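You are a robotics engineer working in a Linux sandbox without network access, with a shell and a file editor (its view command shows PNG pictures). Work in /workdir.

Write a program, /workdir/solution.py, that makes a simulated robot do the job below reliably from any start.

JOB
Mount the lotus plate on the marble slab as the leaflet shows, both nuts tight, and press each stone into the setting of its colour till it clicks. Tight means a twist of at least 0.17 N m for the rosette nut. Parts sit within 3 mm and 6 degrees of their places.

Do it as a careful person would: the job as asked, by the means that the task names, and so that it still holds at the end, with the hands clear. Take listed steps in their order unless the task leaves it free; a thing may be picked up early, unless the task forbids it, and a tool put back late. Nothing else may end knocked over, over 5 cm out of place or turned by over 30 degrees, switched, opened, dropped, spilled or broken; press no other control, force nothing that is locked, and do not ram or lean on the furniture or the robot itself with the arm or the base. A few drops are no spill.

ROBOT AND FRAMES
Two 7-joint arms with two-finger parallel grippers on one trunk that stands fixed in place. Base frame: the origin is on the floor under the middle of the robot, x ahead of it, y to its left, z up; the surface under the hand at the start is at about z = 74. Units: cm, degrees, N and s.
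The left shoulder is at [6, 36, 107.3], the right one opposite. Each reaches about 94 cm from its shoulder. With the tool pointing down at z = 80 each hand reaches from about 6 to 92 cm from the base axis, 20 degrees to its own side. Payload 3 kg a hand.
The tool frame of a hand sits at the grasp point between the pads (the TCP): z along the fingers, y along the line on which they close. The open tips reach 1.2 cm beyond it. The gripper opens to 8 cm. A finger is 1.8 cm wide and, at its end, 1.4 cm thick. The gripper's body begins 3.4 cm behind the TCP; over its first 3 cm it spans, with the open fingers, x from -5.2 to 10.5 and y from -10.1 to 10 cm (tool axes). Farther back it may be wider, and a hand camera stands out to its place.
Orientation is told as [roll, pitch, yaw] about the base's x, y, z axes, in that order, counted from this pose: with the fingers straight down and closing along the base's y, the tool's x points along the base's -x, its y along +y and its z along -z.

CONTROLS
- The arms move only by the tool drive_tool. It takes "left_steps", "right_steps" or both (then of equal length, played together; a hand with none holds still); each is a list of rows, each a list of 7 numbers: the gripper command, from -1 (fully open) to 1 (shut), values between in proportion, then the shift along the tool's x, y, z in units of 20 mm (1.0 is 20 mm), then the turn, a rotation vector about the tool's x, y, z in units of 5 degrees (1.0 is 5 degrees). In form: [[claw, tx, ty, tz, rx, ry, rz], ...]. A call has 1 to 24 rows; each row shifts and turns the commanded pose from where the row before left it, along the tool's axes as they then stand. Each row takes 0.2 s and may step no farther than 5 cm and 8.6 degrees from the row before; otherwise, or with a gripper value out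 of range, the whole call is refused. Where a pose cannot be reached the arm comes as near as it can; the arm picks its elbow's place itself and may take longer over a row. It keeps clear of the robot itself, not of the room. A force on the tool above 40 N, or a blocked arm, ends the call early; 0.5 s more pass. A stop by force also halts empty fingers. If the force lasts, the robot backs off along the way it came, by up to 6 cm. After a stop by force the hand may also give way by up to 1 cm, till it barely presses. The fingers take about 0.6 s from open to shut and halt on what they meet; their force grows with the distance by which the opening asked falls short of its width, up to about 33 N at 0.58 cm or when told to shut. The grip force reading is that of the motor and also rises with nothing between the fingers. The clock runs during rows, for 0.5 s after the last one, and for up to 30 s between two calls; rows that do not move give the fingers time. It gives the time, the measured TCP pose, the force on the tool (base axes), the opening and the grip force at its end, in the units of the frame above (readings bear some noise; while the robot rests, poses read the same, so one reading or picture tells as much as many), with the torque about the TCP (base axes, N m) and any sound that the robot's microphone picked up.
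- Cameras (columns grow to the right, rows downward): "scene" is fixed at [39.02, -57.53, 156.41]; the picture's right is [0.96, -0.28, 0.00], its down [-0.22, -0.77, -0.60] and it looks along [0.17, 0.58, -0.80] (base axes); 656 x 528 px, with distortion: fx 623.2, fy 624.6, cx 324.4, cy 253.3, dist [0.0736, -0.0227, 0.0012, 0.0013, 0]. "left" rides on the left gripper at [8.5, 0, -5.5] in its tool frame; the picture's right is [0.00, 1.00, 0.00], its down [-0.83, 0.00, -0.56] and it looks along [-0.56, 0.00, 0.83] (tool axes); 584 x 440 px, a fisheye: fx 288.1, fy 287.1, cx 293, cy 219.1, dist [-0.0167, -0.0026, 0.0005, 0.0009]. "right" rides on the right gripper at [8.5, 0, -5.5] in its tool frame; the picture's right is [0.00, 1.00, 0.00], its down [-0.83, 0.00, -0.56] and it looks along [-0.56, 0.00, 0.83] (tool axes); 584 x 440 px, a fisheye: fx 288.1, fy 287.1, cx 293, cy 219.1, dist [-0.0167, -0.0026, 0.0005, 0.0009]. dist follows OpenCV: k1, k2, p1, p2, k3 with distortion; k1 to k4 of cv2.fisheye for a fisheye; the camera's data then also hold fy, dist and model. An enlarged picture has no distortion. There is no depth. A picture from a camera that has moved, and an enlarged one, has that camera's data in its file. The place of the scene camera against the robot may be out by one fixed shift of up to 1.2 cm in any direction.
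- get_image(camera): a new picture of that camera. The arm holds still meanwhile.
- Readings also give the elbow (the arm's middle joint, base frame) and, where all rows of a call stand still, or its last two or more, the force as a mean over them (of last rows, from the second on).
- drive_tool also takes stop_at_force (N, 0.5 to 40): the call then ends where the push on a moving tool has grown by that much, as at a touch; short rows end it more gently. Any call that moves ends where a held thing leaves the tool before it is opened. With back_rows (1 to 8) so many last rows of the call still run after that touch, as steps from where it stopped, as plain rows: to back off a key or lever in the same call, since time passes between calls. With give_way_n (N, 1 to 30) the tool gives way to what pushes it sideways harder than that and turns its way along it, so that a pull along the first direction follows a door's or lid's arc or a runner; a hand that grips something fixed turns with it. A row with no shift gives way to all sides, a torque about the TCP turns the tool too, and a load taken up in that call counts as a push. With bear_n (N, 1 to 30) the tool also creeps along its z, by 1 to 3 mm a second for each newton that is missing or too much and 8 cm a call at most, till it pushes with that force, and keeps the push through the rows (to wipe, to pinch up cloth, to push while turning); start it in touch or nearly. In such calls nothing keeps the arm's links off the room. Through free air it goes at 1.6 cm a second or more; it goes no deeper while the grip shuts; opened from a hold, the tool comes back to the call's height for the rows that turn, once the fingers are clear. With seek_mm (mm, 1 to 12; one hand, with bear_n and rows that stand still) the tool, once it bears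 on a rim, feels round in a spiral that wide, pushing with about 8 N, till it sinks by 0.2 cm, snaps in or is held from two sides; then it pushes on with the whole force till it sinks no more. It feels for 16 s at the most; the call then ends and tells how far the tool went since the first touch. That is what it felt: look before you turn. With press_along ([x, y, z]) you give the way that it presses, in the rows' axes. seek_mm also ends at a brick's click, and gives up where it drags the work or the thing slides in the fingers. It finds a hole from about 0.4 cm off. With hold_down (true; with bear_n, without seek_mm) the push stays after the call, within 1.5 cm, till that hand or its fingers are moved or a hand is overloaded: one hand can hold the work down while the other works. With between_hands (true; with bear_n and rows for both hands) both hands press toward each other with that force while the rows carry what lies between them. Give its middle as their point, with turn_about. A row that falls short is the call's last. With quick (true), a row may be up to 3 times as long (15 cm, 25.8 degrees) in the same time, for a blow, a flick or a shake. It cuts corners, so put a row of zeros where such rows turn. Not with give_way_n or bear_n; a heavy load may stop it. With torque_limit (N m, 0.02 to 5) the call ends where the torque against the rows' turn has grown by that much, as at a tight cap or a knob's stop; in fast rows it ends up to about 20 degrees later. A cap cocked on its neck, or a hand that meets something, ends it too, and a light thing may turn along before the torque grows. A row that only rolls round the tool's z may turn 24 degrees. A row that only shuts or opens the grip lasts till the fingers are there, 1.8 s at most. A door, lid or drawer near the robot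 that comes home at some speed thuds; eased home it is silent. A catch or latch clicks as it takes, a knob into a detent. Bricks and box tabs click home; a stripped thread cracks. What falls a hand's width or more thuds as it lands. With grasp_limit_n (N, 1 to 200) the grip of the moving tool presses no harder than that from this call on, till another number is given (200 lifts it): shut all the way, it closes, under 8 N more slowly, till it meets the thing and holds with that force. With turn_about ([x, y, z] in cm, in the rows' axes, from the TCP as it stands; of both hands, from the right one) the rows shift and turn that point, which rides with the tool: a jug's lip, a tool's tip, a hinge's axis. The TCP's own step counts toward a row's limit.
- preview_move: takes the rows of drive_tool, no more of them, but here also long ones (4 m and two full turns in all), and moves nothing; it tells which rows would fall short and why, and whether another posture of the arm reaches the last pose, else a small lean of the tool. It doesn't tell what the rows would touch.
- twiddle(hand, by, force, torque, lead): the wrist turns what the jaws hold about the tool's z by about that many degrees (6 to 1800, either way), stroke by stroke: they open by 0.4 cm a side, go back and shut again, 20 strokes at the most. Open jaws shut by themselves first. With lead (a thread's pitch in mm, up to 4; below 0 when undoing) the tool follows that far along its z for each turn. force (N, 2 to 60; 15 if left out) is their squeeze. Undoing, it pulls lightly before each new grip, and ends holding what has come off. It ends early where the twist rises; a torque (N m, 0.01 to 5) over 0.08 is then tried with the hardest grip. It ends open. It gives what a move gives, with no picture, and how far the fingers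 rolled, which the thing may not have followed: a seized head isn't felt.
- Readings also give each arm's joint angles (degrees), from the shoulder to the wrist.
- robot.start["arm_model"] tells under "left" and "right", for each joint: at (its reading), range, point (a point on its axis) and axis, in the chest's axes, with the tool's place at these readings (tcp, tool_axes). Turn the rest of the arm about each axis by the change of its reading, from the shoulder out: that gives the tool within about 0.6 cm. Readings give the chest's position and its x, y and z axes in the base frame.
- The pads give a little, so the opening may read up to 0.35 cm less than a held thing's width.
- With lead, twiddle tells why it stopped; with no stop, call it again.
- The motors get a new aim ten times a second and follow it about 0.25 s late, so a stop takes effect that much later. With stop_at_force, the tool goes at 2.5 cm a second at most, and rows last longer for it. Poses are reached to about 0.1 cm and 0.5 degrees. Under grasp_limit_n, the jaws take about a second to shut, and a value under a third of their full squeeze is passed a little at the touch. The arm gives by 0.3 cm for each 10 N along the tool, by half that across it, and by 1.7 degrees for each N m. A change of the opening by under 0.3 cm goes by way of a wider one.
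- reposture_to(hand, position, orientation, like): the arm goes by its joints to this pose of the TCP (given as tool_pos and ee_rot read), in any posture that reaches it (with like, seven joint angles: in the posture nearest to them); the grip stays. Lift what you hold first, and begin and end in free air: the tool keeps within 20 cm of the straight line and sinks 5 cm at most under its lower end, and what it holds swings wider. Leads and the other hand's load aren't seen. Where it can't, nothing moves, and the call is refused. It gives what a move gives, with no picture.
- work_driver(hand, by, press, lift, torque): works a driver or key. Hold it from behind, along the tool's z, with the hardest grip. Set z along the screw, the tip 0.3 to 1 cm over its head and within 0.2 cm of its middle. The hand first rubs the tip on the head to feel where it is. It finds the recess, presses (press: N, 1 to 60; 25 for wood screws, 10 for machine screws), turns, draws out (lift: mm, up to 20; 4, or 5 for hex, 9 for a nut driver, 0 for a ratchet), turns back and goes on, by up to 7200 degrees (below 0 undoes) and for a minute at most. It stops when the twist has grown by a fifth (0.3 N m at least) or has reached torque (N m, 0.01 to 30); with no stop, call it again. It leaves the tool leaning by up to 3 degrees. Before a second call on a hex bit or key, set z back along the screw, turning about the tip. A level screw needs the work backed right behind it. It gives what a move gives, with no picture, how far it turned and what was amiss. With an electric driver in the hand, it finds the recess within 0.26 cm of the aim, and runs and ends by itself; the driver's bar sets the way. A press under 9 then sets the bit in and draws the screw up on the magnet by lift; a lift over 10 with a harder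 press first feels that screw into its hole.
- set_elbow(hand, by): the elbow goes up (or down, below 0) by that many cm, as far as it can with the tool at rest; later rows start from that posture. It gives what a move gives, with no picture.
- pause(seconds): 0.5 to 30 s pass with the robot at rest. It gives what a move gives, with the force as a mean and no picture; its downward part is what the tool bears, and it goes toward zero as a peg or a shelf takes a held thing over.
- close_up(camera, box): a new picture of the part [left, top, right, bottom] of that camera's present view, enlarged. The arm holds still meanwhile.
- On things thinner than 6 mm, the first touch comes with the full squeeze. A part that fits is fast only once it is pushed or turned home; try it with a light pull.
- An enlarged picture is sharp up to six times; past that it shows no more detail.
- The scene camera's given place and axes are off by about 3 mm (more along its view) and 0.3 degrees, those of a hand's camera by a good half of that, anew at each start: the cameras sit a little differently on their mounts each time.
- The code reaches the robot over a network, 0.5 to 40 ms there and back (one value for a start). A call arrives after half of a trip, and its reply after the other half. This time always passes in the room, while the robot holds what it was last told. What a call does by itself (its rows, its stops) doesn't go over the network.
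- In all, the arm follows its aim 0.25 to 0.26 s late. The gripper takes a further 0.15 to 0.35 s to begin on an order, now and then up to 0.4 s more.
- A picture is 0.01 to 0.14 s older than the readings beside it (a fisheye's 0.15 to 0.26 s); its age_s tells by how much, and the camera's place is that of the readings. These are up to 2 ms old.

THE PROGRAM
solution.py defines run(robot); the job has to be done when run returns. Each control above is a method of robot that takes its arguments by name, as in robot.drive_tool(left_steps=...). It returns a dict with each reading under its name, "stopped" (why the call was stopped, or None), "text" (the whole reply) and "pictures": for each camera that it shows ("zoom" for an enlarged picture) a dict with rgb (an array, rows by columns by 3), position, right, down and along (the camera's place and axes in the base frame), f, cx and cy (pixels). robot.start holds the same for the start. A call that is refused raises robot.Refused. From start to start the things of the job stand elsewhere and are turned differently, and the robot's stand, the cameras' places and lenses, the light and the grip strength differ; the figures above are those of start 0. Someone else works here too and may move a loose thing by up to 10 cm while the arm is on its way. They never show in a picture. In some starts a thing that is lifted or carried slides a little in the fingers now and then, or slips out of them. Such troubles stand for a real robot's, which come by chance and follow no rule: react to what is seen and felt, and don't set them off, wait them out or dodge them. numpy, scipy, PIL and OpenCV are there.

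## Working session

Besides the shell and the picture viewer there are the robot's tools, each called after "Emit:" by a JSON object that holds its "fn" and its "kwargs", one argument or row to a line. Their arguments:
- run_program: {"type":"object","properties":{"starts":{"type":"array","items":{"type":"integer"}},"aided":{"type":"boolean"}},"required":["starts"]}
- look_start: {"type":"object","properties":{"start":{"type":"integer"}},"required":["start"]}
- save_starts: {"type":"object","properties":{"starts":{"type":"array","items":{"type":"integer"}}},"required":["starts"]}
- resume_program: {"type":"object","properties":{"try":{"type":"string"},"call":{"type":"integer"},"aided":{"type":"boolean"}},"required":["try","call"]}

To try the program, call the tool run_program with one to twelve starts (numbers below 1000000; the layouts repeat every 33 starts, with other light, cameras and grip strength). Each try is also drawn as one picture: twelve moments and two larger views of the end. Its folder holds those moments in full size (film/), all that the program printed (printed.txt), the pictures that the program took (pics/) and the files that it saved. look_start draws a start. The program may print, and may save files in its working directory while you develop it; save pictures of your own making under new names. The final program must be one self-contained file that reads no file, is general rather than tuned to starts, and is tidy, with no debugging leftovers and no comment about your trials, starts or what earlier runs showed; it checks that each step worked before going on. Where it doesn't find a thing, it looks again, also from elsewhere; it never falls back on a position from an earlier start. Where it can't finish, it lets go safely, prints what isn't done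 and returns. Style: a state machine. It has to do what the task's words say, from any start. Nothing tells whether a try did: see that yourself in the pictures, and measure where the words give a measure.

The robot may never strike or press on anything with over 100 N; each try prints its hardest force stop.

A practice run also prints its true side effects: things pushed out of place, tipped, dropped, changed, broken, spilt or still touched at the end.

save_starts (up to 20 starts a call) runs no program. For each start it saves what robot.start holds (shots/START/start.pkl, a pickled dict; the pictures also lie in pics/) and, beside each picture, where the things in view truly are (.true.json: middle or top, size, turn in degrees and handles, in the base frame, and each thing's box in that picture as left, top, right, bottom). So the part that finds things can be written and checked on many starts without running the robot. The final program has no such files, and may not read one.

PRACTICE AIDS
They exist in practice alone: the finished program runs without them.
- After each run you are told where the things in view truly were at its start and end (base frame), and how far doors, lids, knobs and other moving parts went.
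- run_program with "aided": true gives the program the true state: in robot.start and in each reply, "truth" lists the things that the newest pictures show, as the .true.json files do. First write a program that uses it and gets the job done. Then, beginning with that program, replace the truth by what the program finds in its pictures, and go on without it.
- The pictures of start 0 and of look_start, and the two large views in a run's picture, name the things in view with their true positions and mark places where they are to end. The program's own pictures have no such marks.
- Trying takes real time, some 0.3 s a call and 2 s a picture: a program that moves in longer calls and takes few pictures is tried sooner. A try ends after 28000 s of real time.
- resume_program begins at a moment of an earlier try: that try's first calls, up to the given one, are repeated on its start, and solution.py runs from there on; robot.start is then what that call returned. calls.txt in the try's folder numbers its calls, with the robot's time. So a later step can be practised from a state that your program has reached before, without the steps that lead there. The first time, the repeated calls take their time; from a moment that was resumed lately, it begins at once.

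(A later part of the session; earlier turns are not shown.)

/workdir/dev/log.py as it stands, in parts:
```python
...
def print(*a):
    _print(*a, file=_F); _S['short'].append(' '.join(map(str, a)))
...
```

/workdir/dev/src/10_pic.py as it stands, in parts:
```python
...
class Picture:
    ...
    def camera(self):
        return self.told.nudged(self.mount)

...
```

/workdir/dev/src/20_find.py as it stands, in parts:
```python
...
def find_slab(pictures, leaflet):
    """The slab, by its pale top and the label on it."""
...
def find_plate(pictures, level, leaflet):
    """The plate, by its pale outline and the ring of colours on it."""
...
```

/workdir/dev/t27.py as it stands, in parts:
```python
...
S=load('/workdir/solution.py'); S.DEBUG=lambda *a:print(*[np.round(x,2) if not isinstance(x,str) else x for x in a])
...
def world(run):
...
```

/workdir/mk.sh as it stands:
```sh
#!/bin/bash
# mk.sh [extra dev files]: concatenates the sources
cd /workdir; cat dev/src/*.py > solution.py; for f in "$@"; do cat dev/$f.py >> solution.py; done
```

```bash
cd /workdir; sed -n 278,460p dev/src/70_job.py
```

```text
                self.look(place, 28, 15, from_slant(slant))
                pictures += self.arm.tiles(place, 15)
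            self.note_parts(pictures)
        elif self.searches > 3:
            self.setbacks = PATIENCE
            raise Setback("it was not found")
        else:
            self.note_parts(self.overview()[1])
        if sum(part.kind == kind and part.clarity > 1.2 for part in world.parts) < self.todo.count(kind):
            fits = find_on_slab(kind, self.look_round(world.slab.p + UP, 24, 14, count=3), world)
            DEBUG('on plate', kind, world.plate.local(fits[0].pose.p), round(fits[0].pose.tilt), fits[0].clarity)
            self.hints = [part.pose.p for part in fits if part.clarity > 0.2]
        return self.locate_part

    # ------------------------------------------------------------------------------------------ states: picking up and setting down

    def seats(self):
        """The poses at which the part that is needed next may be delivered."""
        if self.todo[0] != "nut":
            return self.world.seat(self.todo[0]) @ SPINS
        seats = [self.world.nut_seat(stud, 0.9) @ SPINS for stud in STUDS if stud not in self.world.nuts]
        return Pose(np.vstack([seat.p for seat in seats]), np.vstack([seat.R for seat in seats]))

    def fit_for_seat(self, holds):
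        """Which of these holds leave the lower end of the part free to enter its seat."""
        kind = self.todo[0]
        tips = holds.fingertips(SHAPES[kind])
        if kind == "nut":
            return (tips > 0.15) & (holds.poses.tilt > 174) & (np.abs(holds.poses.p[:, 0]) < 0.35)
        return (tips > mouth(kind)[1] - SETTING_FLOOR + 0.1) & (holds.poses.tilt > 125)

    def plan_restaging(self, part):
        """Grips to stand the part on a free spot.

        Where there are few, skew ones are added, in which the closing fingers turn it, and then such between the usual steps.
        """
        bearing, tilt = np.degrees(np.arctan2(part.pose.axis[1], part.pose.axis[0])), part.pose.tilt
        far = min(np.linalg.norm(part.pose.p - shoulder) for shoulder in SHOULDER.values()) > 88
        finer = np.random.default_rng(self.setbacks).uniform([4, 0, -0.5, -0.5, -0.5], [28, 10, 0.5, 0.5, 0.5], (25 if far else 2, 5))
        grips = []
        for skew, spin, *between in np.vstack([np.outer([0, 8, 16, 22, 28], [1, 0, 0, 0, 0]), finer]):
            holds, skews, spins = ways_to_hold(part.shape, tuple(between)), np.unique([-skew, skew]), turn(spin) @ SPINS.R
            holds = Holds(holds.poses, holds.widths, holds.costs + set_down_costs(part.shape, holds.poses).min(1) + skew / 6)
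            turns = turn(bearing, tilt) @ spins @ turn(0, 0, skews)[:, None]
            if skew and abs(tilt - 90) < 10:
                turns = np.vstack([turns, turn(bearing + skews, tilt)[:, None] @ spins])
            grips += plan_grips(self.arms.values(), Pose(part.pose.p, turns).flat(), holds, [part], self.shunned,
                                spare=0.45 + part.shape.height * skew / 80)
            if len(grips) > 3:
                break
        return sorted(grips, key=lambda grip: grip.cost)

    def plan_pick(self):
        """Straight to the seat if that can be; else the part, or one that is in the way, is first stood on a free spot."""
        part = self.part
        self.grips, self.destination = [], self.start_nut if part.kind == "nut" else self.press_stone
        if part.pose.tilt < 2:
            holds, seats = ways_to_hold(part.shape), self.seats()
            arms = [arm for arm in self.arms.values() if part.kind != "nut" or self.studs_for(arm)]
            self.grips = plan_grips(arms, part.pose @ SPINS, holds[self.fit_for_seat(holds)], [part], self.shunned,
                                    lambda arm, some: delivery_costs(arm, seats, some)[1].min(1))
        if not self.grips or (self.grips[0].cost > 7 and not self.restagings):
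            self.grips, self.destination = self.plan_restaging(part), self.set_down
        if not self.grips:
            near = [other for other in self.world.parts if other is not part and np.linalg.norm(other.pose.p - part.pose.p) < 6]
            for other in sorted(near, key=lambda other: np.linalg.norm(other.pose.p - part.pose.p)):
                if not other.examined:
                    self.examine(other.pose.p)
                    other.examined = True
                    return self.locate_part
                self.part, self.grips = other, self.plan_restaging(other)
                if self.grips:
                    break
        return self.pick

    def pick(self):
        world, part = self.world, self.part
        for grip in self.grips:
            arm, tool = grip.arm, grip.tool
            self.use(arm)
            arm.set_opening(grip.opening)
            if arm.go(tool.shifted(3.5 * arm.upward(tool)), then=[tool]):
                break
            self.shunned.append(tool)
        else:
            raise Setback("no way was found to grip it")
        self.shunned.append(tool)
        if part is None:
            there = fit_edges(plate_edges(), world.plate, [arm.picture(world.plate.p, 7)], 0.15, 100)[1] > 0.3
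        else:
            there = presence(part.kind, part.pose, [arm.picture(part.pose.p, 3)]) > 0.45
        if not there:
            raise Setback("it is no longer where it was")
        arm.settle(tool.shifted(1.8 * arm.upward(tool)), 0.1)
        if arm.slide(tool, 0.4, stop_at_force=4):
            raise Setback("the fingers met something on their way down")
        arm.settle(tool, 0.07)
        body = arm.pose.inverse() @ tool @ grip.hold
        if not arm.shut(grip.width) or arm.reply["stopped"]:
            raise Setback(f"the fingers did not close on it cleanly: {arm.gap:.1f} cm for {grip.width:.1f}")
        self.shunned.pop()
        grip.hold = Pose(body.p * [1, 0, 1], grip.hold.R)
        self.grip = grip
        if part is None:
            arm.load = np.vstack([(grip.hold @ BOSS_MIDDLE.inverse())(solid.outline()) for solid in plate_solids(Pose())[:3]])
            self.plate_home, world.plate = world.plate, None
        else:
            arm.load = grip.hold(part.shape.hull)
            world.parts.remove(part)
        if arm.rise(3.0) or not arm.holds(grip.width):
            raise Setback("it slipped as it was lifted")
        return self.destination

    def bring(self, tools, costs, lift):
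        """Carries the load to `lift` over the cheapest of these poses that can be reached; returns its index or None."""
        costs = costs + 0.5 * self.arm.effort(tools)
        for k in np.argsort(costs)[:min(np.isfinite(costs).sum(), 10)]:
            if self.arm.go(tools[k].shifted(lift), then=[tools[k]]):
                if not self.arm.holds(self.grip.width):
                    raise Setback("it slipped out on the way")
                return k
        return None

    def present_hold(self):
        return Holds(self.grip.hold.flat(), np.array([self.grip.width]), np.zeros(1))

    def measure_hold(self):
        """Measures how far the part has slid down or tipped between the fingers; tells whether that is little."""
        arm, grip, kind = self.arm, self.grip, self.part.kind
        middle = Pose(grip.hold.p)
        views = views_of([arm.picture(arm.pose(middle.p), 2.6)], arm.pose(middle.p))
        tool = arm.pose

        def score(moved):
            strain = np.sum((moved.p - middle.p) ** 2) / 3 + (moved.tilt / 45) ** 2
            return likeness(kind, tool @ moved @ Pose(R=grip.hold.R), views, least=0.0)[0] / SHAPES[kind].section - strain

        moved, best = climb(score, middle, [np.r_[0.2 * arm.upward() @ tool.R, 0, 0, 0], [0, 0, 0, 0, 8, 0]])
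        DEBUG('hold', kind, moved.p - middle.p, Rotation.from_matrix(moved.R).as_rotvec(degrees=True)[1], best, score(middle))
        slid = best > score(middle) + 0.3 and (np.linalg.norm(moved.p - middle.p) > 0.2 or moved.tilt > 8)
        if slid:
            grip.hold = moved @ Pose(R=grip.hold.R)
            arm.load = grip.hold(self.part.shape.hull)
        return not slid

    def let_go(self, opening, height=3.5):
        self.arm.set_opening(opening)
        self.arm.load, self.grip = (), None
        self.arm.rise(height)

    def free_spots(self):
        """Level places with room round them that both hands reach well."""
        world = self.world
        spots = grid(np.arange(max(world.board.p[0] + TABLE_EDGE + 10, 40), 76, 2), range(-30, 31, 2), [0])
        spots[:, 2] = world.floor(spots)
        level = np.ptp(world.floor(spots[:, None] + grid((-3, 3), (-3, 3), [0])), axis=1) < 0.1
        room = world.distance(spots + UP, ("table", "board"), 8.0)
        reach = np.max([np.linalg.norm((spots - shoulder)[:, :2], axis=1) for shoulder in SHOULDER.values()], axis=0)
        costs = (8 - room) / 2 + np.maximum(reach - 70, 0) / 5 + np.linalg.norm(spots - self.arm.pose.p, axis=1) / 25
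        chosen = []
        for k in np.argsort(costs):
            if level[k] and room[k] > 2.5 and spots[k, 2] < BOARD_Z + 0.1 and all(np.linalg.norm(spots[k] - spot) > 5 for spot in chosen):
                chosen.append(spots[k])
        return chosen[:8]

    def set_down(self):
        """Stands the part on a free spot, or turns it as far toward standing as this hold allows."""
        arm, part, grip = self.arm, self.part, self.grip
        self.measure_hold()
        outcomes = np.minimum(set_down_costs(part.shape, grip.hold.flat())[0], 30 + slant_cost(SET_DOWN_PITCHES))
        for spot in self.free_spots():
            yaw, choice = grid(range(0, 360, 20), np.argsort(outcomes)[:3]).astype(int).T
            bodies = Pose(R=hand_turn(yaw, SET_DOWN_PITCHES[choice])) @ grip.hold
            bodies = Pose(spot + part.shape.depth(bodies.axis)[:, None] * UP, bodies.R)
            tools = bodies @ grip.hold.inverse()
            k = self.bring(tools, arm.costs(tools, grip.width + 1.2) + outcomes[choice], 3.5 * UP)
            if k is not None:
                break
        else:
            raise Setback("no free spot could be reached")
        arm.slide(tools[k].shifted(-0.12 * UP), 0.4, stop_at_force=2.5)
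        self.world.parts.append(Part(part.kind, arm.pose @ grip.hold, part.clarity, part.lead, True))
        self.let_go(grip.width + 1.2)
```

```bash
cd /workdir; cat dev/src/40_world.py; grep -n "def viewpoints" -A28 dev/src/50_arm.py; grep -n "def find_plate" -A40 dev/src/20_find.py; grep -n "def fit_resting" -A22 dev/src/25_edges.py; cat dev/log.py; cat dev/exp_plate.py
```

```text
# ---------------------------------------------------------------------------------------------- the work place

STUDS = (-STUD_X, STUD_X)
LEAFLET_HALF_WIDTH = 22.5
PLATE_PIECES = ("plate", *SETTINGS)


def mouth(name):
    """The inner radius of a setting, and the height of its rim."""
    return (1.345, 1.6) if name == "red" else (0.85, 0.8)


def plate_solids(plate):
    sheets = [post(plate, (0, 0), DISC_RADIUS + 0.1, SETTING_FLOOR, "plate"), post(plate, (0, 7.8), 2.0, SHEET, "plate"),
              Solid(plate @ Pose([0, 0, SHEET / 2]), (EAR_END, EAR_HALF_WIDTH, SHEET / 2), "plate")]
    return sheets + [post(plate, xy, mouth(name)[0] + 0.33, mouth(name)[1], name) for name, xy in SETTINGS.items()]


@dataclass
class World:
    """What is known of the things on the table."""
    board: Pose = None
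    leaflet: Pose = None
    slab: Pose = None
    plate: Pose = None
    parts: list = field(default_factory=list)
    nuts: list = field(default_factory=list)        # the studs that bear a nut
    filled: list = field(default_factory=list)      # the settings that hold their stone
    clicks: int = 0                                 # how many stones were heard to click in and to stay so
    slab_lost: bool = False                         # whether the slab must be found again

    def seat(self, name):
        """The pose of a stone that is pressed home."""
        return self.plate @ Pose([*SETTINGS[name], SETTING_FLOOR + SHAPES[name].height / 2])

    def nut_seat(self, stud, height=SHEET):
        return self.slab @ Pose([stud, 0, height + SHAPES["nut"].height / 2])

    def furniture(self):
        solids = [Solid(Pose([70, 0, TABLE_Z - 10]), (100, 200, 10), "table")]
        if self.leaflet is None:
            return solids + [Solid(Pose([70, 0, TABLE_Z]), (40, 80, 15), "unseen"),
                             Solid(Pose([84, 0, TABLE_Z], turn(0, LEAFLET_LEAN)) @ Pose([8, 0, 10]), (8, 60, 19.5), "leaflet")]
        return solids + [
            Solid(self.leaflet @ Pose(R=turn(0, LEAFLET_LEAN)) @ Pose([8, 0, 10]), (8, LEAFLET_HALF_WIDTH, 19.5), "leaflet"),
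            Solid(self.board @ Pose([0, 0, -BOARD_SIZE[2] / 2]), tuple(BOARD_SIZE / 2), "board"),
            *[Solid(self.board @ Pose([x, y, -BOARD_SIZE[2]]), (length, 20, height), "laundry")
              for x, y, length, height in ((6.5, 52.6, 23.5, 6.5), (6.5, 55.0, 23.5, 15.0), (3.0, -53.8, 20.5, 4.1))]]

    def solids(self):
        solids = self.furniture()
        if self.slab is not None:
            solids.append(Solid(self.slab @ Pose([0, 0, -SLAB_SIZE[2] / 2]), tuple(SLAB_SIZE / 2), "slab"))
            solids += [post(self.slab, (stud, 0), STUD_RADIUS + 0.1, STUD_HEIGHT, stud) for stud in STUDS]
        if self.plate is not None:
            solids += plate_solids(self.plate)
        bodies = [("nut", self.nut_seat(stud), stud) for stud in self.nuts] + [(name, self.seat(name), name) for name in self.filled]
        for kind, pose, owner in bodies + [(part.kind, part.pose, part) for part in self.parts]:
            solids += SHAPES[kind].solids(pose, owner)
        return solids

    def distance(self, points, skip=(), far=1.6):
        """The distance of each point from the nearest thing, up to `far`; things owned by `skip` don't count."""
        flat = points.reshape(-1, 3)
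        nearest = np.full(len(flat), far)
        low, high = flat.min(0, initial=np.inf) - far, flat.max(0, initial=-np.inf) + far
        for solid in self.solids():
            corners = solid.outline()
            least, most = corners.min(0), corners.max(0)
            if solid.owner not in skip and (most > low).all() and (least < high).all():
                close = np.flatnonzero(flat[:, 2] < most[2] + far)
                close = close[(np.abs(flat[close, :2] - (least + most)[:2] / 2) < (most - least)[:2] / 2 + far).all(1)]
                nearest[close] = np.minimum(nearest[close], solid.distance(flat[close]))
        return nearest.reshape(points.shape[:-1])

    def floor(self, points):
        """The height of the table, board or slab under each point."""
        height = np.where((np.abs(self.board.local(points))[..., :2] < BOARD_SIZE[:2] / 2).all(-1), BOARD_Z, TABLE_Z)
        over = self.slab.local(points)
        return np.where((np.abs(over)[..., :2] < SLAB_SIZE[:2] / 2).all(-1), points[..., 2] - over[..., 2], height)

    def on_frame(self, point):
        """Whether the point is over the board's wooden band, which has nearly the colour of brass."""
        return abs((np.abs(self.board.local(point)[:2]) - BOARD_SIZE[:2] / 2).max()) < 1.5

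    def resting_place(self, picture, pixel):
        """Where a small thing seen at the pixel would lie, or None if none can lie there."""
        for level in (self.slab.p[2], BOARD_Z, TABLE_Z):
            spot = picture.spot(level + 0.9, pixel)
            if self.floor(spot) > level - 1.1:
                clear = all(solid.distance(spot) > 0.2 for solid in self.furniture() if solid.owner in ("leaflet", "laundry"))
                return spot if clear and self.board.p[0] + TABLE_EDGE + 1 < spot[0] < self.leaflet.p[0] + 8 and abs(spot[1]) < 60 else None

    def over_slab(self, point):
        return (np.abs(self.slab.local(point)[:2]) < SLAB_SIZE[:2] / 2).all()

    def pale_things(self):
        """The hulls of the fixed things that look like the white stone."""
        sheet = self.leaflet @ Pose(R=turn(0, LEAFLET_LEAN))
        hulls = [sheet(grid([0], [y, y + 7.5], [-0.4, 9])) for y in np.arange(-LEAFLET_HALF_WIDTH, 20, 7.5)]
        hulls.append(Solid(self.slab @ Pose([0, 0, -SLAB_SIZE[2] / 2]), tuple(SLAB_SIZE / 2 + 0.2)).outline())
        sheets = [solid.outline() for solid in plate_solids(self.plate)[:3]] if self.plate is not None else []
        return hulls + [hull + 0.25 * unit(hull - hull.mean(0)) for hull in sheets]

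    def inlays(self, names=SETTINGS):
        """The hulls of the golden label, the plate's golden tip and these coloured settings."""
        label = Solid(self.slab @ Pose([0, LABEL_Y, 0]), (LABEL_SIZE[0] / 2 + 0.25, LABEL_SIZE[1] / 2 + 0.25, 0))
        solids = plate_solids(self.plate) if self.plate is not None else []
        return [solid.outline() for solid in [label, *solids[1:2], *(cup for cup in solids if cup.owner in names)]]

    def fitted_parts(self):
        """The hulls of the nuts and stones that are in place."""
        bodies = [("nut", self.nut_seat(stud)) for stud in self.nuts] + [(name, self.seat(name)) for name in self.filled]
        return [pose(1.15 * SHAPES[kind].hull) for kind, pose in bodies]
282:    def viewpoints(self, target, distance, off_axis=(10.0, 34.0)):
283-        """Free poses whose camera has the target in sight, and the directions from the target to the camera."""
284-        yaw, pitch, off = grid(range(0, 360, 15), (-25, -12, 0, 10, 20, 34, 45), np.radians(off_axis)).T
285-        seen_at = self.eye.p + distance * np.column_stack([-np.sin(off), 0 * off, np.cos(off)])
286-        tools = Pose(target, hand_turn(yaw, pitch)) @ Pose(-seen_at)
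287-        tools = tools[spare_reach(self.side, tools) > 1.0]
288-        tools = tools[self.room(tools, gap=8.0) > 1.2]
289-        sight = unit(tools(self.eye.p) - target)
290-        free = self.world.distance(target + sight[:, None] * (distance / 6 + np.arange(7))[:, None], ["unseen"]).min(-1, initial=1) > 0.3
291-        return tools[free], sight[free]
292-
293-    def effort(self, tools):
294-        """A rough measure of the way to these poses."""
295-        turning = np.abs(angles_of(self.side, tools)[0] - angles_of(self.side, self.pose)[0]).sum(-1)
296-        return turning / 180 + np.linalg.norm(tools.p - self.pose.p, axis=-1) / 60
100:def find_plate(pictures, level, leaflet):
101-    """The plate, by its pale outline and the ring of colours on it."""
102-    view = TopView(pictures, level + SETTING_FLOOR)
103-    red, green, blue = np.moveaxis(np.log(view.rgb + 0.12), -1, 0)
104-    hue = np.stack([red - green, blue - green]) * (leaflet.local(np.dstack([view.x, view.y, view.x]))[..., 0] < 0)
105-    hue /= np.linalg.norm(hue, axis=0) + 0.2
106-    names = [name for name in SETTINGS if name not in ("black", "white")]
107-    spots = np.vstack([circle(SETTINGS[name], 0.4, 6)[0] for name in names])
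108-    hues = np.repeat([unit(np.array(COLOURS[name][0][1:3], float)) for name in names], 6, axis=0) / len(spots)
109-    pale = np.clip(green / 0.4, 0, 1)
110-    layers = [(hue[0], spots, hues[:, 0]), (hue[1], spots, hues[:, 1]),
111-              (pale, *bands(circle((0, 0), DISC_RADIUS, 40), (-0.6, 0.15), (0.7, -0.15))),
112-              (pale, *bands(rectangle(2 * EAR_END, 2 * EAR_HALF_WIDTH), (-0.5, 0.2), (0.5, -0.2)))]
113-    pose, score = view.match(layers, range(0, 360, 5))
114-    return pose.shifted(-SETTING_FLOOR * UP) if score > 0.33 else None
115-
116-
117-def board_colour(pictures, board):
118-    """The colour of the board's bare top in one camera's pictures."""
119-    points = board(grid(np.linspace(-14, 14, 29), np.linspace(-30, 30, 61), [0]))[:, None]
120-    colours = np.vstack([picture.sample(picture.rgb, picture.pixels(points))[picture.shows(picture.pixels(points))]
121-                         for picture in pictures]).astype(float)
122-    brightness = colours.mean(1)
123-    typical = np.percentile(brightness, 35)
124-    return np.median(colours[(brightness > 0.8 * typical) & (brightness < 1.25 * typical)], axis=0)
125-
80:def fit_resting(model, pose, pictures, reach, planes, calibrate=False):
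81-    """Like fit_edges, but a thing found to lie on one of the planes is then measured as lying exactly on it."""
82-    pose, share = fit_edges(model, pose, pictures, reach, (0, 0, 1, 0.3, 0.3, 0), calibrate)
83-    for plane in planes:
84-        local = plane.inverse() @ pose
85-        if abs(local.p[2]) < 0.25 and angle_between(local.axis, UP) < 1.2:
86-            return fit_edges(model, plane @ Pose(local.p * [1, 1, 0], turn(local.yaw)), pictures, 0.2, LEVEL, calibrate)
87-    return pose, share
88-


import time as _t
np.set_printoptions(suppress=True, linewidth=200)
_F = open('log.txt', 'w', buffering=1)
_print = print
_S = dict(truth=[], short=[])
def print(*a):
    _print(*a, file=_F); _S['short'].append(' '.join(map(str, a)))
def DEBUG(*a):
    _print('   ', *[np.round(x, 2) if isinstance(x, (np.ndarray, float)) else x for x in a], file=_F)
def STEP(arm, unloaded):
    DEBUG('step', round(angles_of(arm.side, arm.pose)[0][0], 1), arm.gap, -arm.reading('moment') @ arm.pose.axis - unloaded)
class _Spy:
    def __init__(s, r): s.r = r
    def __getattr__(s, n):
        f = getattr(s.r, n)
        if n in ('start', 'Refused'): return f
        def g(**k):
            o = f(**k)
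            if n == 'close_up':
                _S['truth'] = o.get('truth', []); _S['n'] = _S.get('n', 0) + 1
                DEBUG('pic', _S['n'] - 1)
            if o.get('heard'): DEBUG('heard', n, o['heard']); _S['c'] = _S.get('c', 0) + o['heard'].count('snap') - o['heard'].count('pop')
            if o.get('stopped') and 'torque_limit' not in k: DEBUG('stopped', o['stopped'][:110])
            return o
        return g
def _true(p):
    c = [t for t in _S['truth'] if 'centre' in t and np.linalg.norm(np.array(t['centre']) - p) < 2.5]
    return [(t['name'], t['centre'], t.get('tilt')) for t in c]
def _wrap(name):
    f = getattr(Job, name)
    @functools.wraps(f)
    def g(self):
        a = self.arm; t = _t.process_time()
        _print(f"> {name} {self.todo[:1]} {a.side[0]} t={a.reply['time']:.0f} cpu={t:.0f}", file=_F)
        r = f(self)
        if name in ('plan_pick', 'locate_plate') and r == self.pick and self.grips:
            g = self.grips[0]; p = self.part
            DEBUG('plan', p and (p.kind, p.pose.p.round(2).tolist(), round(p.pose.tilt)), self.destination.__name__, g.arm.side, round(g.cost, 1), angles_of(g.arm.side, g.tool)[0].round(), g.hold.p.round(2), round(g.opening - g.width, 2), p and _true(p.pose.p))
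        if name == 'set_down': _S['short'].append('set down ' + self.part.kind)
        if name in ('measure_slab', 'search'):
            DEBUG('parts', [(p.kind, *p.pose.p[:2].round().tolist(), round(p.pose.tilt), round(float(p.clarity), 1)) for p in self.world.parts], 'blobs', [b[:2].round().tolist() for b in self.blobs])
        if name == 'measure_slab':
            DEBUG('slab', self.world.slab.p.round(2), round(self.world.slab.yaw, 2), round(self.world.slab.tilt, 1), [a.mount.round(2) for a in self.arms.values()])
        return r
    setattr(Job, name, g)
for _n in 'survey measure_slab locate_plate locate_part search plan_pick pick set_down mount_plate start_nut tighten inspect_nut press_stone press_again recover find_slab_again give_up finish'.split():
    _wrap(_n)
def _verdict(job):
    w = job.world; job.grip = None
    job.look(w.slab.p, 24, 13, from_slant(0))
    T = _S['truth']
    if not T: return
    sl = [t for t in T if 'slab' in t['name']][0]; f = Pose(w.slab.p, w.slab.R); f = f.shifted((np.array(sl['centre']) - f([0, 0, -0.4])) * [1, 1, 0]); bad = []
    for n in STONE_ORDER:
        t = [t for t in T if t['name'] == n + ' stone']
        e = f.local(t[0]['centre']) - [*SETTINGS[n], SETTING_FLOOR + SHAPES[n].height / 2 + 0.06] if t else np.full(3, 99.)
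        if np.hypot(*e[:2]) > 0.35 or abs(e[2]) > 0.16: bad.append((n, e.round(2).tolist()))
    nuts = [f.local(t['centre']).round(1).tolist() for t in T if 'nut' in t['name']]
    print('VERDICT', 'stones OK' if not bad else bad, nuts, 'clicks', _S.get('c'))
def run(robot):
    job = Job(_Spy(robot))
    try:
        job.run()
        _verdict(job); job.finish()
    except Exception:
        import traceback; print(traceback.format_exc()[-700:])
    _print(f"cpu {_t.process_time():.0f};", ' | '.join(x[:700 if 'File' in x or 'VERD' in x else 70] for x in _S['short'])[-1100:])

_rng = np.random.default_rng(); _n = [0]; _mp = Job.mount_plate; _init = Job.__init__
def __init__(self, robot):
    _init(self, robot)
    self.full = any(t['name'] == 'pink stone' and abs(t['centre'][0] - 89.4) < 0.1 for t in robot.start['truth'])
    if not self.full: self.todo = ['plate']
Job.__init__ = __init__
def mount_plate(self):
    _n[0] += 1; arm = self.arm; w = self.world
    DEBUG('board', w.board.p)
    if self.full: return _mp(self)
    if _n[0] == 1: return self.put_plate_back
    if _n[0] == 2:
        tools, costs = delivery_costs(arm, (w.slab @ BOSS_MIDDLE).flat(), self.present_hold())
        path = glide(arm.side, [arm.pose] + next(arm.routes(arm.pose, tools[0][0].shifted(3 * UP))), 3.0, 8.0)
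        arm.play(arm.rows(path[:int(len(path.p) * _rng.uniform(0.35, 1))]))
        DEBUG('drop at', arm.pose.p)
        arm.set_opening(self.grip.width + 0.6); arm.pause(); arm.shut(0); self.setbacks = 0
        raise Setback('DROP plate')
    return _mp(self)
Job.mount_plate = mount_plate
_me = Job.measure_plate
def measure_plate(self):
    r = _me(self); p = self.world.plate
    DEBUG('measured', r, p.p, round(p.yaw), round(p.tilt), [(t['centre'], t['yaw'], t['tilt']) for t in _S['truth'] if 'lotus' in t['name']])
    return r
Job.measure_plate = measure_plate
def _verdict(job): pass
```

```bash
cd /workdir; ls runs/035_start3 runs/035_start3/pics | head -30; tail -n 60 runs/035_start3/log.txt | cut -c1-220; cat runs/035_start3/printed.txt | tail -n 20
```

```text
runs/035_start3:
calls.txt
film
film.png
log.txt
pics
printed.txt
solution.py

runs/035_start3/pics:
000_left.json
000_left.png
000_right.json
000_right.png
000_scene.json
000_scene.png
007_zoom.json
007_zoom.png
008_zoom.json
008_zoom.png
009_zoom.json
009_zoom.png
010_zoom.json
010_zoom.png
011_zoom.json
011_zoom.png
016_zoom.json
016_zoom.png
017_zoom.json
017_zoom.png
    pic 97
    pic 98
    pic 99
    pic 100
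    pic 101
    pic 102
    pic 103
    pic 104
    pic 105
    pic 106
    pic 107
    pic 108
    pic 109
    pic 110
    pic 111
    pic 112
    pic 113
    pic 114
    pic 115
    pic 116
    pic 117
    pic 118
    pic 119
    pic 120
    pic 121
> measure_slab ['plate'] r t=328 cpu=42
    pic 122
    pic 123
    pic 124
    pic 125
    parts [('nut', 48.0, 16.0, 152, 2.7), ('nut', 82.0, 1.0, 155, 2.8), ('yellow', 81.0, 6.0, 8, 3.1), ('white', 87.0, -25.0, 16, 2.4), ('white', 93.0, -25.0, 23, 2.0), ('orange', 82.0, -27.0, 3, 2.6), ('blue', 80.0, -22
    slab [66.08 -4.98 77.4 ] -90.25 0.0 [array([-0.05, -0.13, -0.46,  0.13,  0.15,  0.03]), array([-0.04,  0.  ,  0.17,  0.07,  0.08, -0.  ])]
> locate_plate ['plate'] r t=359 cpu=54
locate_plate: there is no free view of the place
> recover ['plate'] r t=359 cpu=54
> locate_plate ['plate'] r t=359 cpu=54
locate_plate: there is no free view of the place
> recover ['plate'] r t=359 cpu=54
> locate_plate ['plate'] r t=359 cpu=54
locate_plate: there is no free view of the place
> recover ['plate'] r t=359 cpu=54
> locate_plate ['plate'] r t=359 cpu=54
locate_plate: there is no free view of the place
> recover ['plate'] r t=359 cpu=54
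> locate_plate ['plate'] r t=359 cpu=54
locate_plate: there is no free view of the place
> recover ['plate'] r t=359 cpu=54
> locate_plate ['plate'] r t=359 cpu=54
locate_plate: there is no free view of the place
> recover ['plate'] r t=359 cpu=54
> locate_plate ['plate'] r t=359 cpu=54
locate_plate: there is no free view of the place
> recover ['plate'] r t=359 cpu=54
> locate_plate ['plate'] r t=359 cpu=54
locate_plate: there is no free view of the place
> recover ['plate'] r t=359 cpu=54
> give_up ['plate'] r t=359 cpu=54
> finish ['plate'] r t=359 cpu=54
Not done: plate
> finish ['plate'] r t=374 cpu=54
cpu 54; pick: it is no longer where it was | pick: it slipped as it was lifted | put_plate_back: the plate did not go onto the studs | mount_plate: DROP plate | locate_plate: there is no free view of the place | locate_plate: there is no free view of the place | locate_plate: there is no free view of the place | locate_plate: there is no free view of the place | locate_plate: there is no free view of the place | locate_plate: there is no free view of the place | locate_plate: there is no free view of the place | locate_plate: there is no free view of the place | Not done: plate
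```

```bash
cd /workdir; grep -v "^    pic" runs/035_start3/log.txt | cut -c1-260 | head -50; cat dev/t27.py | head -40; ls runs/035_start3/pics | grep json | wc -l
```

```text
> survey ['plate'] l t=0 cpu=0
> measure_slab ['plate'] r t=34 cpu=5
    parts [('nut', 48.0, 16.0, 152, 2.7), ('black', 81.0, 17.0, 3, 1.5), ('nut', 82.0, 1.0, 155, 2.8), ('yellow', 81.0, 6.0, 8, 3.1), ('white', 87.0, -25.0, 16, 2.4), ('white', 93.0, -25.0, 23, 2.0), ('orange', 82.0, -27.0, 3, 2.6), ('blue', 80.0, -22.0, 5, 1.
    slab [66.06 -4.97 77.4 ] -90.12 0.0 [array([-0.05, -0.13, -0.46,  0.13,  0.15,  0.03]), array([-0.04,  0.  ,  0.17,  0.07,  0.08, -0.  ])]
> locate_plate ['plate'] l t=82 cpu=15
    measured True [70.5  16.01 75.2 ] 0 0 [([70.5, 17.8, 76.0], 0.0, 0)]
    plan None mount_plate left 3.1 [-100.    0.    0.] [0.   0.   1.54] 1.1 None
> pick ['plate'] l t=97 cpu=16
pick: it is no longer where it was
> recover ['plate'] l t=104 cpu=16
> locate_plate ['plate'] l t=104 cpu=16
    measured False [70.5  16.01 75.2 ] 0 0 [([64.1, 17.9, 76.0], -1.0, 0)]
    measured True [63.97 16.14 75.26] -1 1 [([64.1, 17.9, 76.0], -1.0, 0)]
    plan None mount_plate left 3.0 [-101.   -1.   -1.] [0.   0.   1.54] 1.1 None
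> pick ['plate'] l t=122 cpu=18
pick: it slipped as it was lifted
> recover ['plate'] l t=136 cpu=18
> survey ['plate'] l t=137 cpu=18
> measure_slab ['plate'] r t=163 cpu=22
    parts [('nut', 48.0, 16.0, 152, 2.7), ('nut', 82.0, 1.0, 155, 2.8), ('yellow', 81.0, 6.0, 8, 3.1), ('white', 87.0, -25.0, 16, 2.4), ('white', 93.0, -25.0, 23, 2.0), ('orange', 82.0, -27.0, 3, 2.6), ('blue', 80.0, -22.0, 5, 1.8), ('pink', 84.0, -16.0, 1, 1.
    slab [66.08 -4.96 77.4 ] -90.21 0.0 [array([-0.05, -0.13, -0.46,  0.13,  0.15,  0.03]), array([-0.04,  0.  ,  0.17,  0.07,  0.08, -0.  ])]
> locate_plate ['plate'] r t=191 cpu=35
    measured True [64.15 15.82 75.2 ] -2 0 [([64.1, 17.6, 76.0], -2.0, 0)]
    plan None mount_plate left 3.1 [8. 0. 0.] [0.   0.   1.54] 1.1 None
> pick ['plate'] r t=209 cpu=36
    board [66.88 -5.09 75.2 ]
    stopped stopped in row 8 (left hand): the force on the tool changed by as much as was asked; the commanded pose now li
put_plate_back: the plate did not go onto the studs
> recover ['plate'] l t=239 cpu=36
> find_slab_again ['plate'] l t=239 cpu=36
> measure_slab ['plate'] l t=246 cpu=37
    parts [('nut', 48.0, 16.0, 152, 2.7), ('nut', 82.0, 1.0, 155, 2.8), ('yellow', 81.0, 6.0, 8, 3.1), ('white', 87.0, -25.0, 16, 2.4), ('white', 93.0, -25.0, 23, 2.0), ('orange', 82.0, -27.0, 3, 2.6), ('blue', 80.0, -22.0, 5, 1.8), ('pink', 84.0, -16.0, 1, 1.
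    slab [66.01 -4.97 77.4 ] -90.01 0.0 [array([-0.05, -0.13, -0.46,  0.13,  0.15,  0.03]), array([-0.04,  0.  ,  0.17,  0.07,  0.08, -0.  ])]
> locate_plate ['plate'] l t=271 cpu=37
    measured True [64.   16.01 75.28] -3 1 [([64.1, 17.8, 76.0], -3.0, 0)]
    plan None mount_plate left 3.0 [-103.   -1.   -1.] [0.   0.   1.54] 1.1 None
> pick ['plate'] l t=277 cpu=38
    board [66.88 -5.09 75.2 ]
    drop at [65.64  0.11 82.93]
mount_plate: DROP plate
> recover ['plate'] l t=297 cpu=38
> survey ['plate'] l t=298 cpu=38
> measure_slab ['plate'] r t=328 cpu=42
    parts [('nut', 48.0, 16.0, 152, 2.7), ('nut', 82.0, 1.0, 155, 2.8), ('yellow', 81.0, 6.0, 8, 3.1), ('white', 87.0, -25.0, 16, 2.4), ('white', 93.0, -25.0, 23, 2.0), ('orange', 82.0, -27.0, 3, 2.6), ('blue', 80.0, -22.0, 5, 1.8), ('pink', 84.0, -16.0, 1, 1.
    slab [66.08 -4.98 77.4 ] -90.25 0.0 [array([-0.05, -0.13, -0.46,  0.13,  0.15,  0.03]), array([-0.04,  0.  ,  0.17,  0.07,  0.08, -0.  ])]
> locate_plate ['plate'] r t=359 cpu=54
locate_plate: there is no free view of the place
> recover ['plate'] r t=359 cpu=54
> locate_plate ['plate'] r t=359 cpu=54
locate_plate: there is no free view of the place
import sys,glob,json,re,time,importlib.util,cv2,numpy as np,pickle
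def load(f):
    sp=importlib.util.spec_from_file_location('S',f); S=importlib.util.module_from_spec(sp); sys.modules['S']=S; sp.loader.exec_module(S); return S
S=load('/workdir/solution.py'); S.DEBUG=lambda *a:print(*[np.round(x,2) if not isinstance(x,str) else x for x in a])
np.set_printoptions(suppress=True,precision=2,linewidth=200)
def world(run):
    d='/workdir/runs/'+run
    files=sorted(glob.glob(d+'/pics/*_zoom.png'),key=lambda f:int(f.split('/')[-1].split('_')[0]))
    grey=[np.full(3,85.),np.full(3,85.)]; mounts=[np.zeros(6),np.zeros(6)]
    def pic(k,a):
        j=json.load(open(files[k][:-3]+'json')); j['rgb']=cv2.imread(files[k])[:,:,::-1].copy(); return S.Picture(j,mounts[a],grey[a])
    wide=[pic(k,k>=15) for k in range(0,30,5)]; W=S.World(); b=S.find_board(wide)
    for g in grey: g[:]=S.board_colour([p for p in wide if p.grey is g],b)
    W.board=S.fit_edges(S.BOARD_EDGES,b,wide,0.5,S.LEVEL)[0]; W.leaflet=S.find_leaflet(wide,W.board)
    return W,wide,pic,mounts
if __name__=='__main__':
  ims=[]
  for d in sorted(glob.glob('/workdir/runs/03[02]_start*')):
    run=d.split('/')[-1]; W,wide,_,_=world(run); print(run,W.board.p[:2],W.board.local(W.leaflet.p),W.leaflet.yaw)
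    if run[:3]=='032':
        v=S.TopView(sorted(wide,key=lambda p:p.spot(74)[0])[-3:],74,0.1); im=np.uint8(np.clip(v.rgb*85,0,255))[...,::-1].copy()
        X=v.x[:,0]; Y=v.y[0]; i=np.abs(X-W.leaflet.p[0]).argmin(); j=np.abs(Y-W.leaflet.p[1]).argmin()
        for o in(-225,-210,210,225): im[i-20:i-5,j+o]=(0,0,255)
        ims.append(cv2.resize(im[i-35:i+25,j-260:j+260],None,fx=2,fy=2))
  cv2.imwrite('/workdir/view/a.png',np.vstack(ims))
129
```

View /workdir/runs/035_start3/film.png

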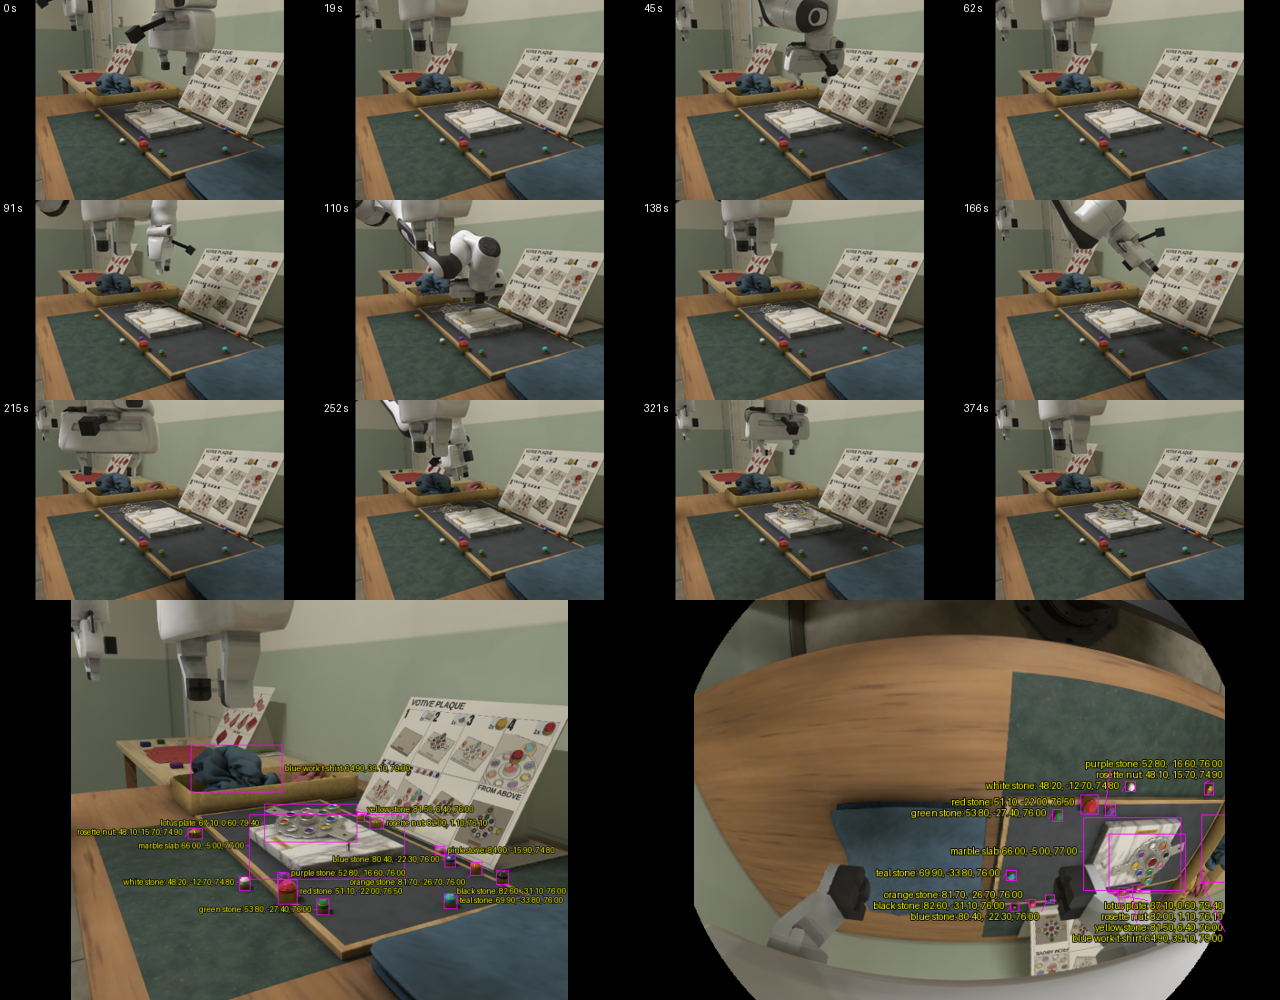

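```bash
cd /workdir; ./mk.sh; cat > dev/t40.py <<'E'
from t27 import *
W,wide,pic,mounts=world('035_start3')
print(W.board.p,W.leaflet.p)
w=[pic(k,k>=92+15) for k in range(92,122,5)]
for p in w: print(p.camera.p)
slab=S.find_slab(w,W.leaflet); print(slab.p,slab.yaw); W.slab=slab
for z in (75.2,76.3,77.4,78.4):
    p=S.find_plate(w,z,W.leaflet); print(z,p and (p.p,p.yaw))
E
cd dev; python3 t40.py; sed -n 1,60p src/25_edges.py | grep -n "def fit_edges" ; sed -n 45,80p src/25_edges.py; grep -n "def room" -A16 src/50_arm.py; grep -n "def go" -A32 src/50_arm.py; grep -n "def routes" -A22 src/50_arm.py
```

```text
[67.15 -5.01 75.2 ] [86.01 -1.04 74.  ]
[ 55.87   3.01 105.42]
[ 74.7    5.21 105.75]
[ 81.33  -6.14 109.34]
[ 56.21 -16.91 107.08]
[ 56.22 -41.28 107.66]
[ 81.74 -40.54 107.45]
[65.95 -4.85 77.4 ] -90.00000000000003
75.2 (array([80.15, 39.47, 75.2 ]), np.float64(95.0))
76.3 (array([66.35,  0.64, 76.3 ]), np.float64(-80.00000000000003))
77.4 (array([65.75,  0.22, 77.4 ]), np.float64(-69.99999999999999))
78.4 (array([65.55,  0.02, 78.4 ]), np.float64(-69.99999999999999))
29:def fit_edges(model, pose, pictures, reach, firmness=0.0, calibrate=False):
        placed = pose.nudged(step[:6])(points)
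        return np.concatenate([((picture.pixels(placed[used], camera) - marks) * across).sum(-1)
                               for picture, camera, (used, marks, across) in zip(pictures, cameras(step), found)])

    for span in np.geomspace(reach, 0.1, 4):
        now, found = pose.nudged(step[:6]), []
        for picture, camera in zip(pictures, cameras(step)):
            pixels = picture.pixels(now(points[:, None] + span * offsets[:, None] * normals[:, None]), camera)
            slope = (np.gradient(picture.sample(picture.balanced(0.9), pixels), axis=1) * contrast[:, None]).sum(-1)
            peak = slope.argmax(1)
            sight = now.local(camera.p) - points
            facing = (normals * unit(sight * [1, 1, 0])).sum(-1)
            flank = (np.abs(facing) < 0.13) & (angle_between(sight, UP) > 15)
            used = picture.shows(pixels).all(1) & np.choose(kind.astype(int), [True, facing < 0, flank])
            weights = np.maximum(slope - 0.7 * slope.max(1, keepdims=True), 1e-9) * (np.abs(np.arange(41) - peak[:, None]) < 9)
            marks = (pixels * weights[..., None]).sum(1) / weights.sum(1, keepdims=True)
            along = picture.pixels(now(points + 0.01 * tangents), camera) - pixels[:, 20]
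            found.append((used, marks[used], unit(along[used, ::-1] * [1, -1])))
        if sum(used.sum() for used, _, _ in found) < 15:
            return pose, 0.0
        scale = 0.3 + 3 * span

        def residuals(step):
            miss = misses(step)
            return np.r_[np.sign(miss) * scale * np.sqrt(np.log1p((miss / scale) ** 2)), firmness * step, 1e-3 * step]

        step = least_squares(residuals, step, x_scale=np.tile([0.1, 0.1, 0.1, 1, 1, 1], len(step) // 6), max_nfev=40).x
    if calibrate:
        pictures[0].mount[:] = step[6:]
    return pose.nudged(step[:6]), np.mean(np.abs(misses(step)) < 0.8)


LEVEL = (0, 0, 1e3, 1e3, 1e3, 0)    # firmness that keeps a thing on its plane


def fit_resting(model, pose, pictures, reach, planes, calibrate=False):
200:    def room(self, tools, **options):
201-        return self.clearances(tools, **options).min(-1)
202-
203-    def awkwardness(self, tools):
204-        twist = angles_of(self.side, tools)[1]
205-        spare = spare_reach(self.side, tools)
206-        return np.maximum(np.abs(twist) - 120, 0) / 30 + np.maximum(4 - spare, 0) / 4 + 2 * np.maximum(0.5 - spare, 0)
207-
208-    def costs(self, tools, gap, load=(), skip=()):
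209-        """How crowded, slanted and awkward each of these poses is; infinite where the hand cannot be."""
210-        costs = np.full(len(tools.p), np.inf)
211-        slant = 180 - tools.tilt
212-        fit = np.flatnonzero(slant < MAX_SLANT)
213-        fit = fit[stretch(self.side, tools[fit]) < WRIST_REACH + LAST_STRETCH]
214-        fit = fit[spare_reach(self.side, tools[fit]) > -LAST_STRETCH] if len(fit) else fit
215-        if len(fit):
216-            clear = self.clearances(tools[fit], gap, load, skip)
241:    def go(self, goal, then=()):
242-        """Travels to the goal through free air; returns False, unmoved, where no way leads there and on to `then`."""
243-        for stops in itertools.islice(self.routes(self.pose, goal), 3):
244-            if self.can_follow(stops + list(then)):
245-                stopped = self.play(self.rows(glide(self.side, [self.pose] + stops, 3.0 if len(self.load) else 4.5, 8.0)))
246-                if stopped:
247-                    raise Setback(f"the {self.side} hand was stopped on its way: {stopped}")
248-                return True
249-        return False
250-
251-    def park(self):
252-        """Goes to the resting pose, by the joints if no straight way leads there."""
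253-        if np.linalg.norm(self.pose.p - self.rest.p) > 3 and not self.go(self.rest):
254-            self.slide(self.pose.shifted([-4.0, 0, max(92 - self.pose.p[2], 0)]))
255-            self.reply = self.robot.reposture_to(hand=self.side, position=self.rest.p.tolist(), orientation=[0, 0, 0],
256-                                                 like=list(self.robot.start[f"{self.side}_joint angles"]))
257-
258-    def zoom(self, middle, half):
259-        """An enlarged picture of a square in the camera's view."""
260-        box = np.round(np.r_[middle - half, middle + half]).astype(int).tolist()
261-        fingers = [self.pose(finger + 0.08 * np.sign(finger - finger.mean(0)) * [1, 0, 1]) for finger in finger_points(self.gap)]
262-        return Picture(self.listen(self.robot.close_up(camera=self.side, box=box))["pictures"]["zoom"], self.mount, self.grey, fingers)
263-
264-    def square(self, target, radius):
265-        """The middle and half the side of the square in which the camera sees a ball about the target."""
266-        q = (self.pose @ self.eye).local(target)
267-        middle = [self.lens["cx"], self.lens["cy"]] + self.lens["f"] * unit(q[:2]) * np.arctan2(np.hypot(*q[:2]), q[2])
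268-        size = np.array(self.lens["rgb"].shape[1::-1]) - 1
269-        half = np.clip(self.lens["f"] * np.arctan(radius / np.linalg.norm(q)), 48, size.min() / 2)
270-        return np.clip(middle, half, size - half), half
271-
272-    def picture(self, target, radius):
273-        """A picture of a ball about the target, once the hand has come to rest."""
227:    def routes(self, start, goal):
228-        """Lists of stops that lead from start to goal in free air, the low and short ones first."""
229-        ends = self.room(Pose([start.p, goal.p], [start.R, goal.R]))
230-        wanted = min(1.0, ends.min() - 0.15)
231-        for rise, retreat in ((None, 0), (0, 0), (2.5, 0), (5, 0), (5, 5), (9, 3), (9, 10), (15, 8), (15, 18), (22, 18)):
232-            stops = [goal]
233-            if rise is not None:
234-                level = max(max(start.p[2], goal.p[2]), min(start.p[2], goal.p[2]) + rise)
235-                stops = [Pose([end.p[0] - retreat * (end.p[0] > 58), end.p[1], level], end.R) for end in (start, goal)] + stops
236-            path = glide(self.side, [start] + stops, 1.5, 7.0)
237-            if spare_reach(self.side, path[1:-1]).min(initial=0) >= min(0, spare_reach(self.side, start), spare_reach(self.side, goal)) - 0.3 \
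238-                    and self.room(path).min() >= wanted:
239-                yield stops
240-
241-    def go(self, goal, then=()):
242-        """Travels to the goal through free air; returns False, unmoved, where no way leads there and on to `then`."""
243-        for stops in itertools.islice(self.routes(self.pose, goal), 3):
244-            if self.can_follow(stops + list(then)):
245-                stopped = self.play(self.rows(glide(self.side, [self.pose] + stops, 3.0 if len(self.load) else 4.5, 8.0)))
246-                if stopped:
247-                    raise Setback(f"the {self.side} hand was stopped on its way: {stopped}")
248-                return True
249-        return False
```

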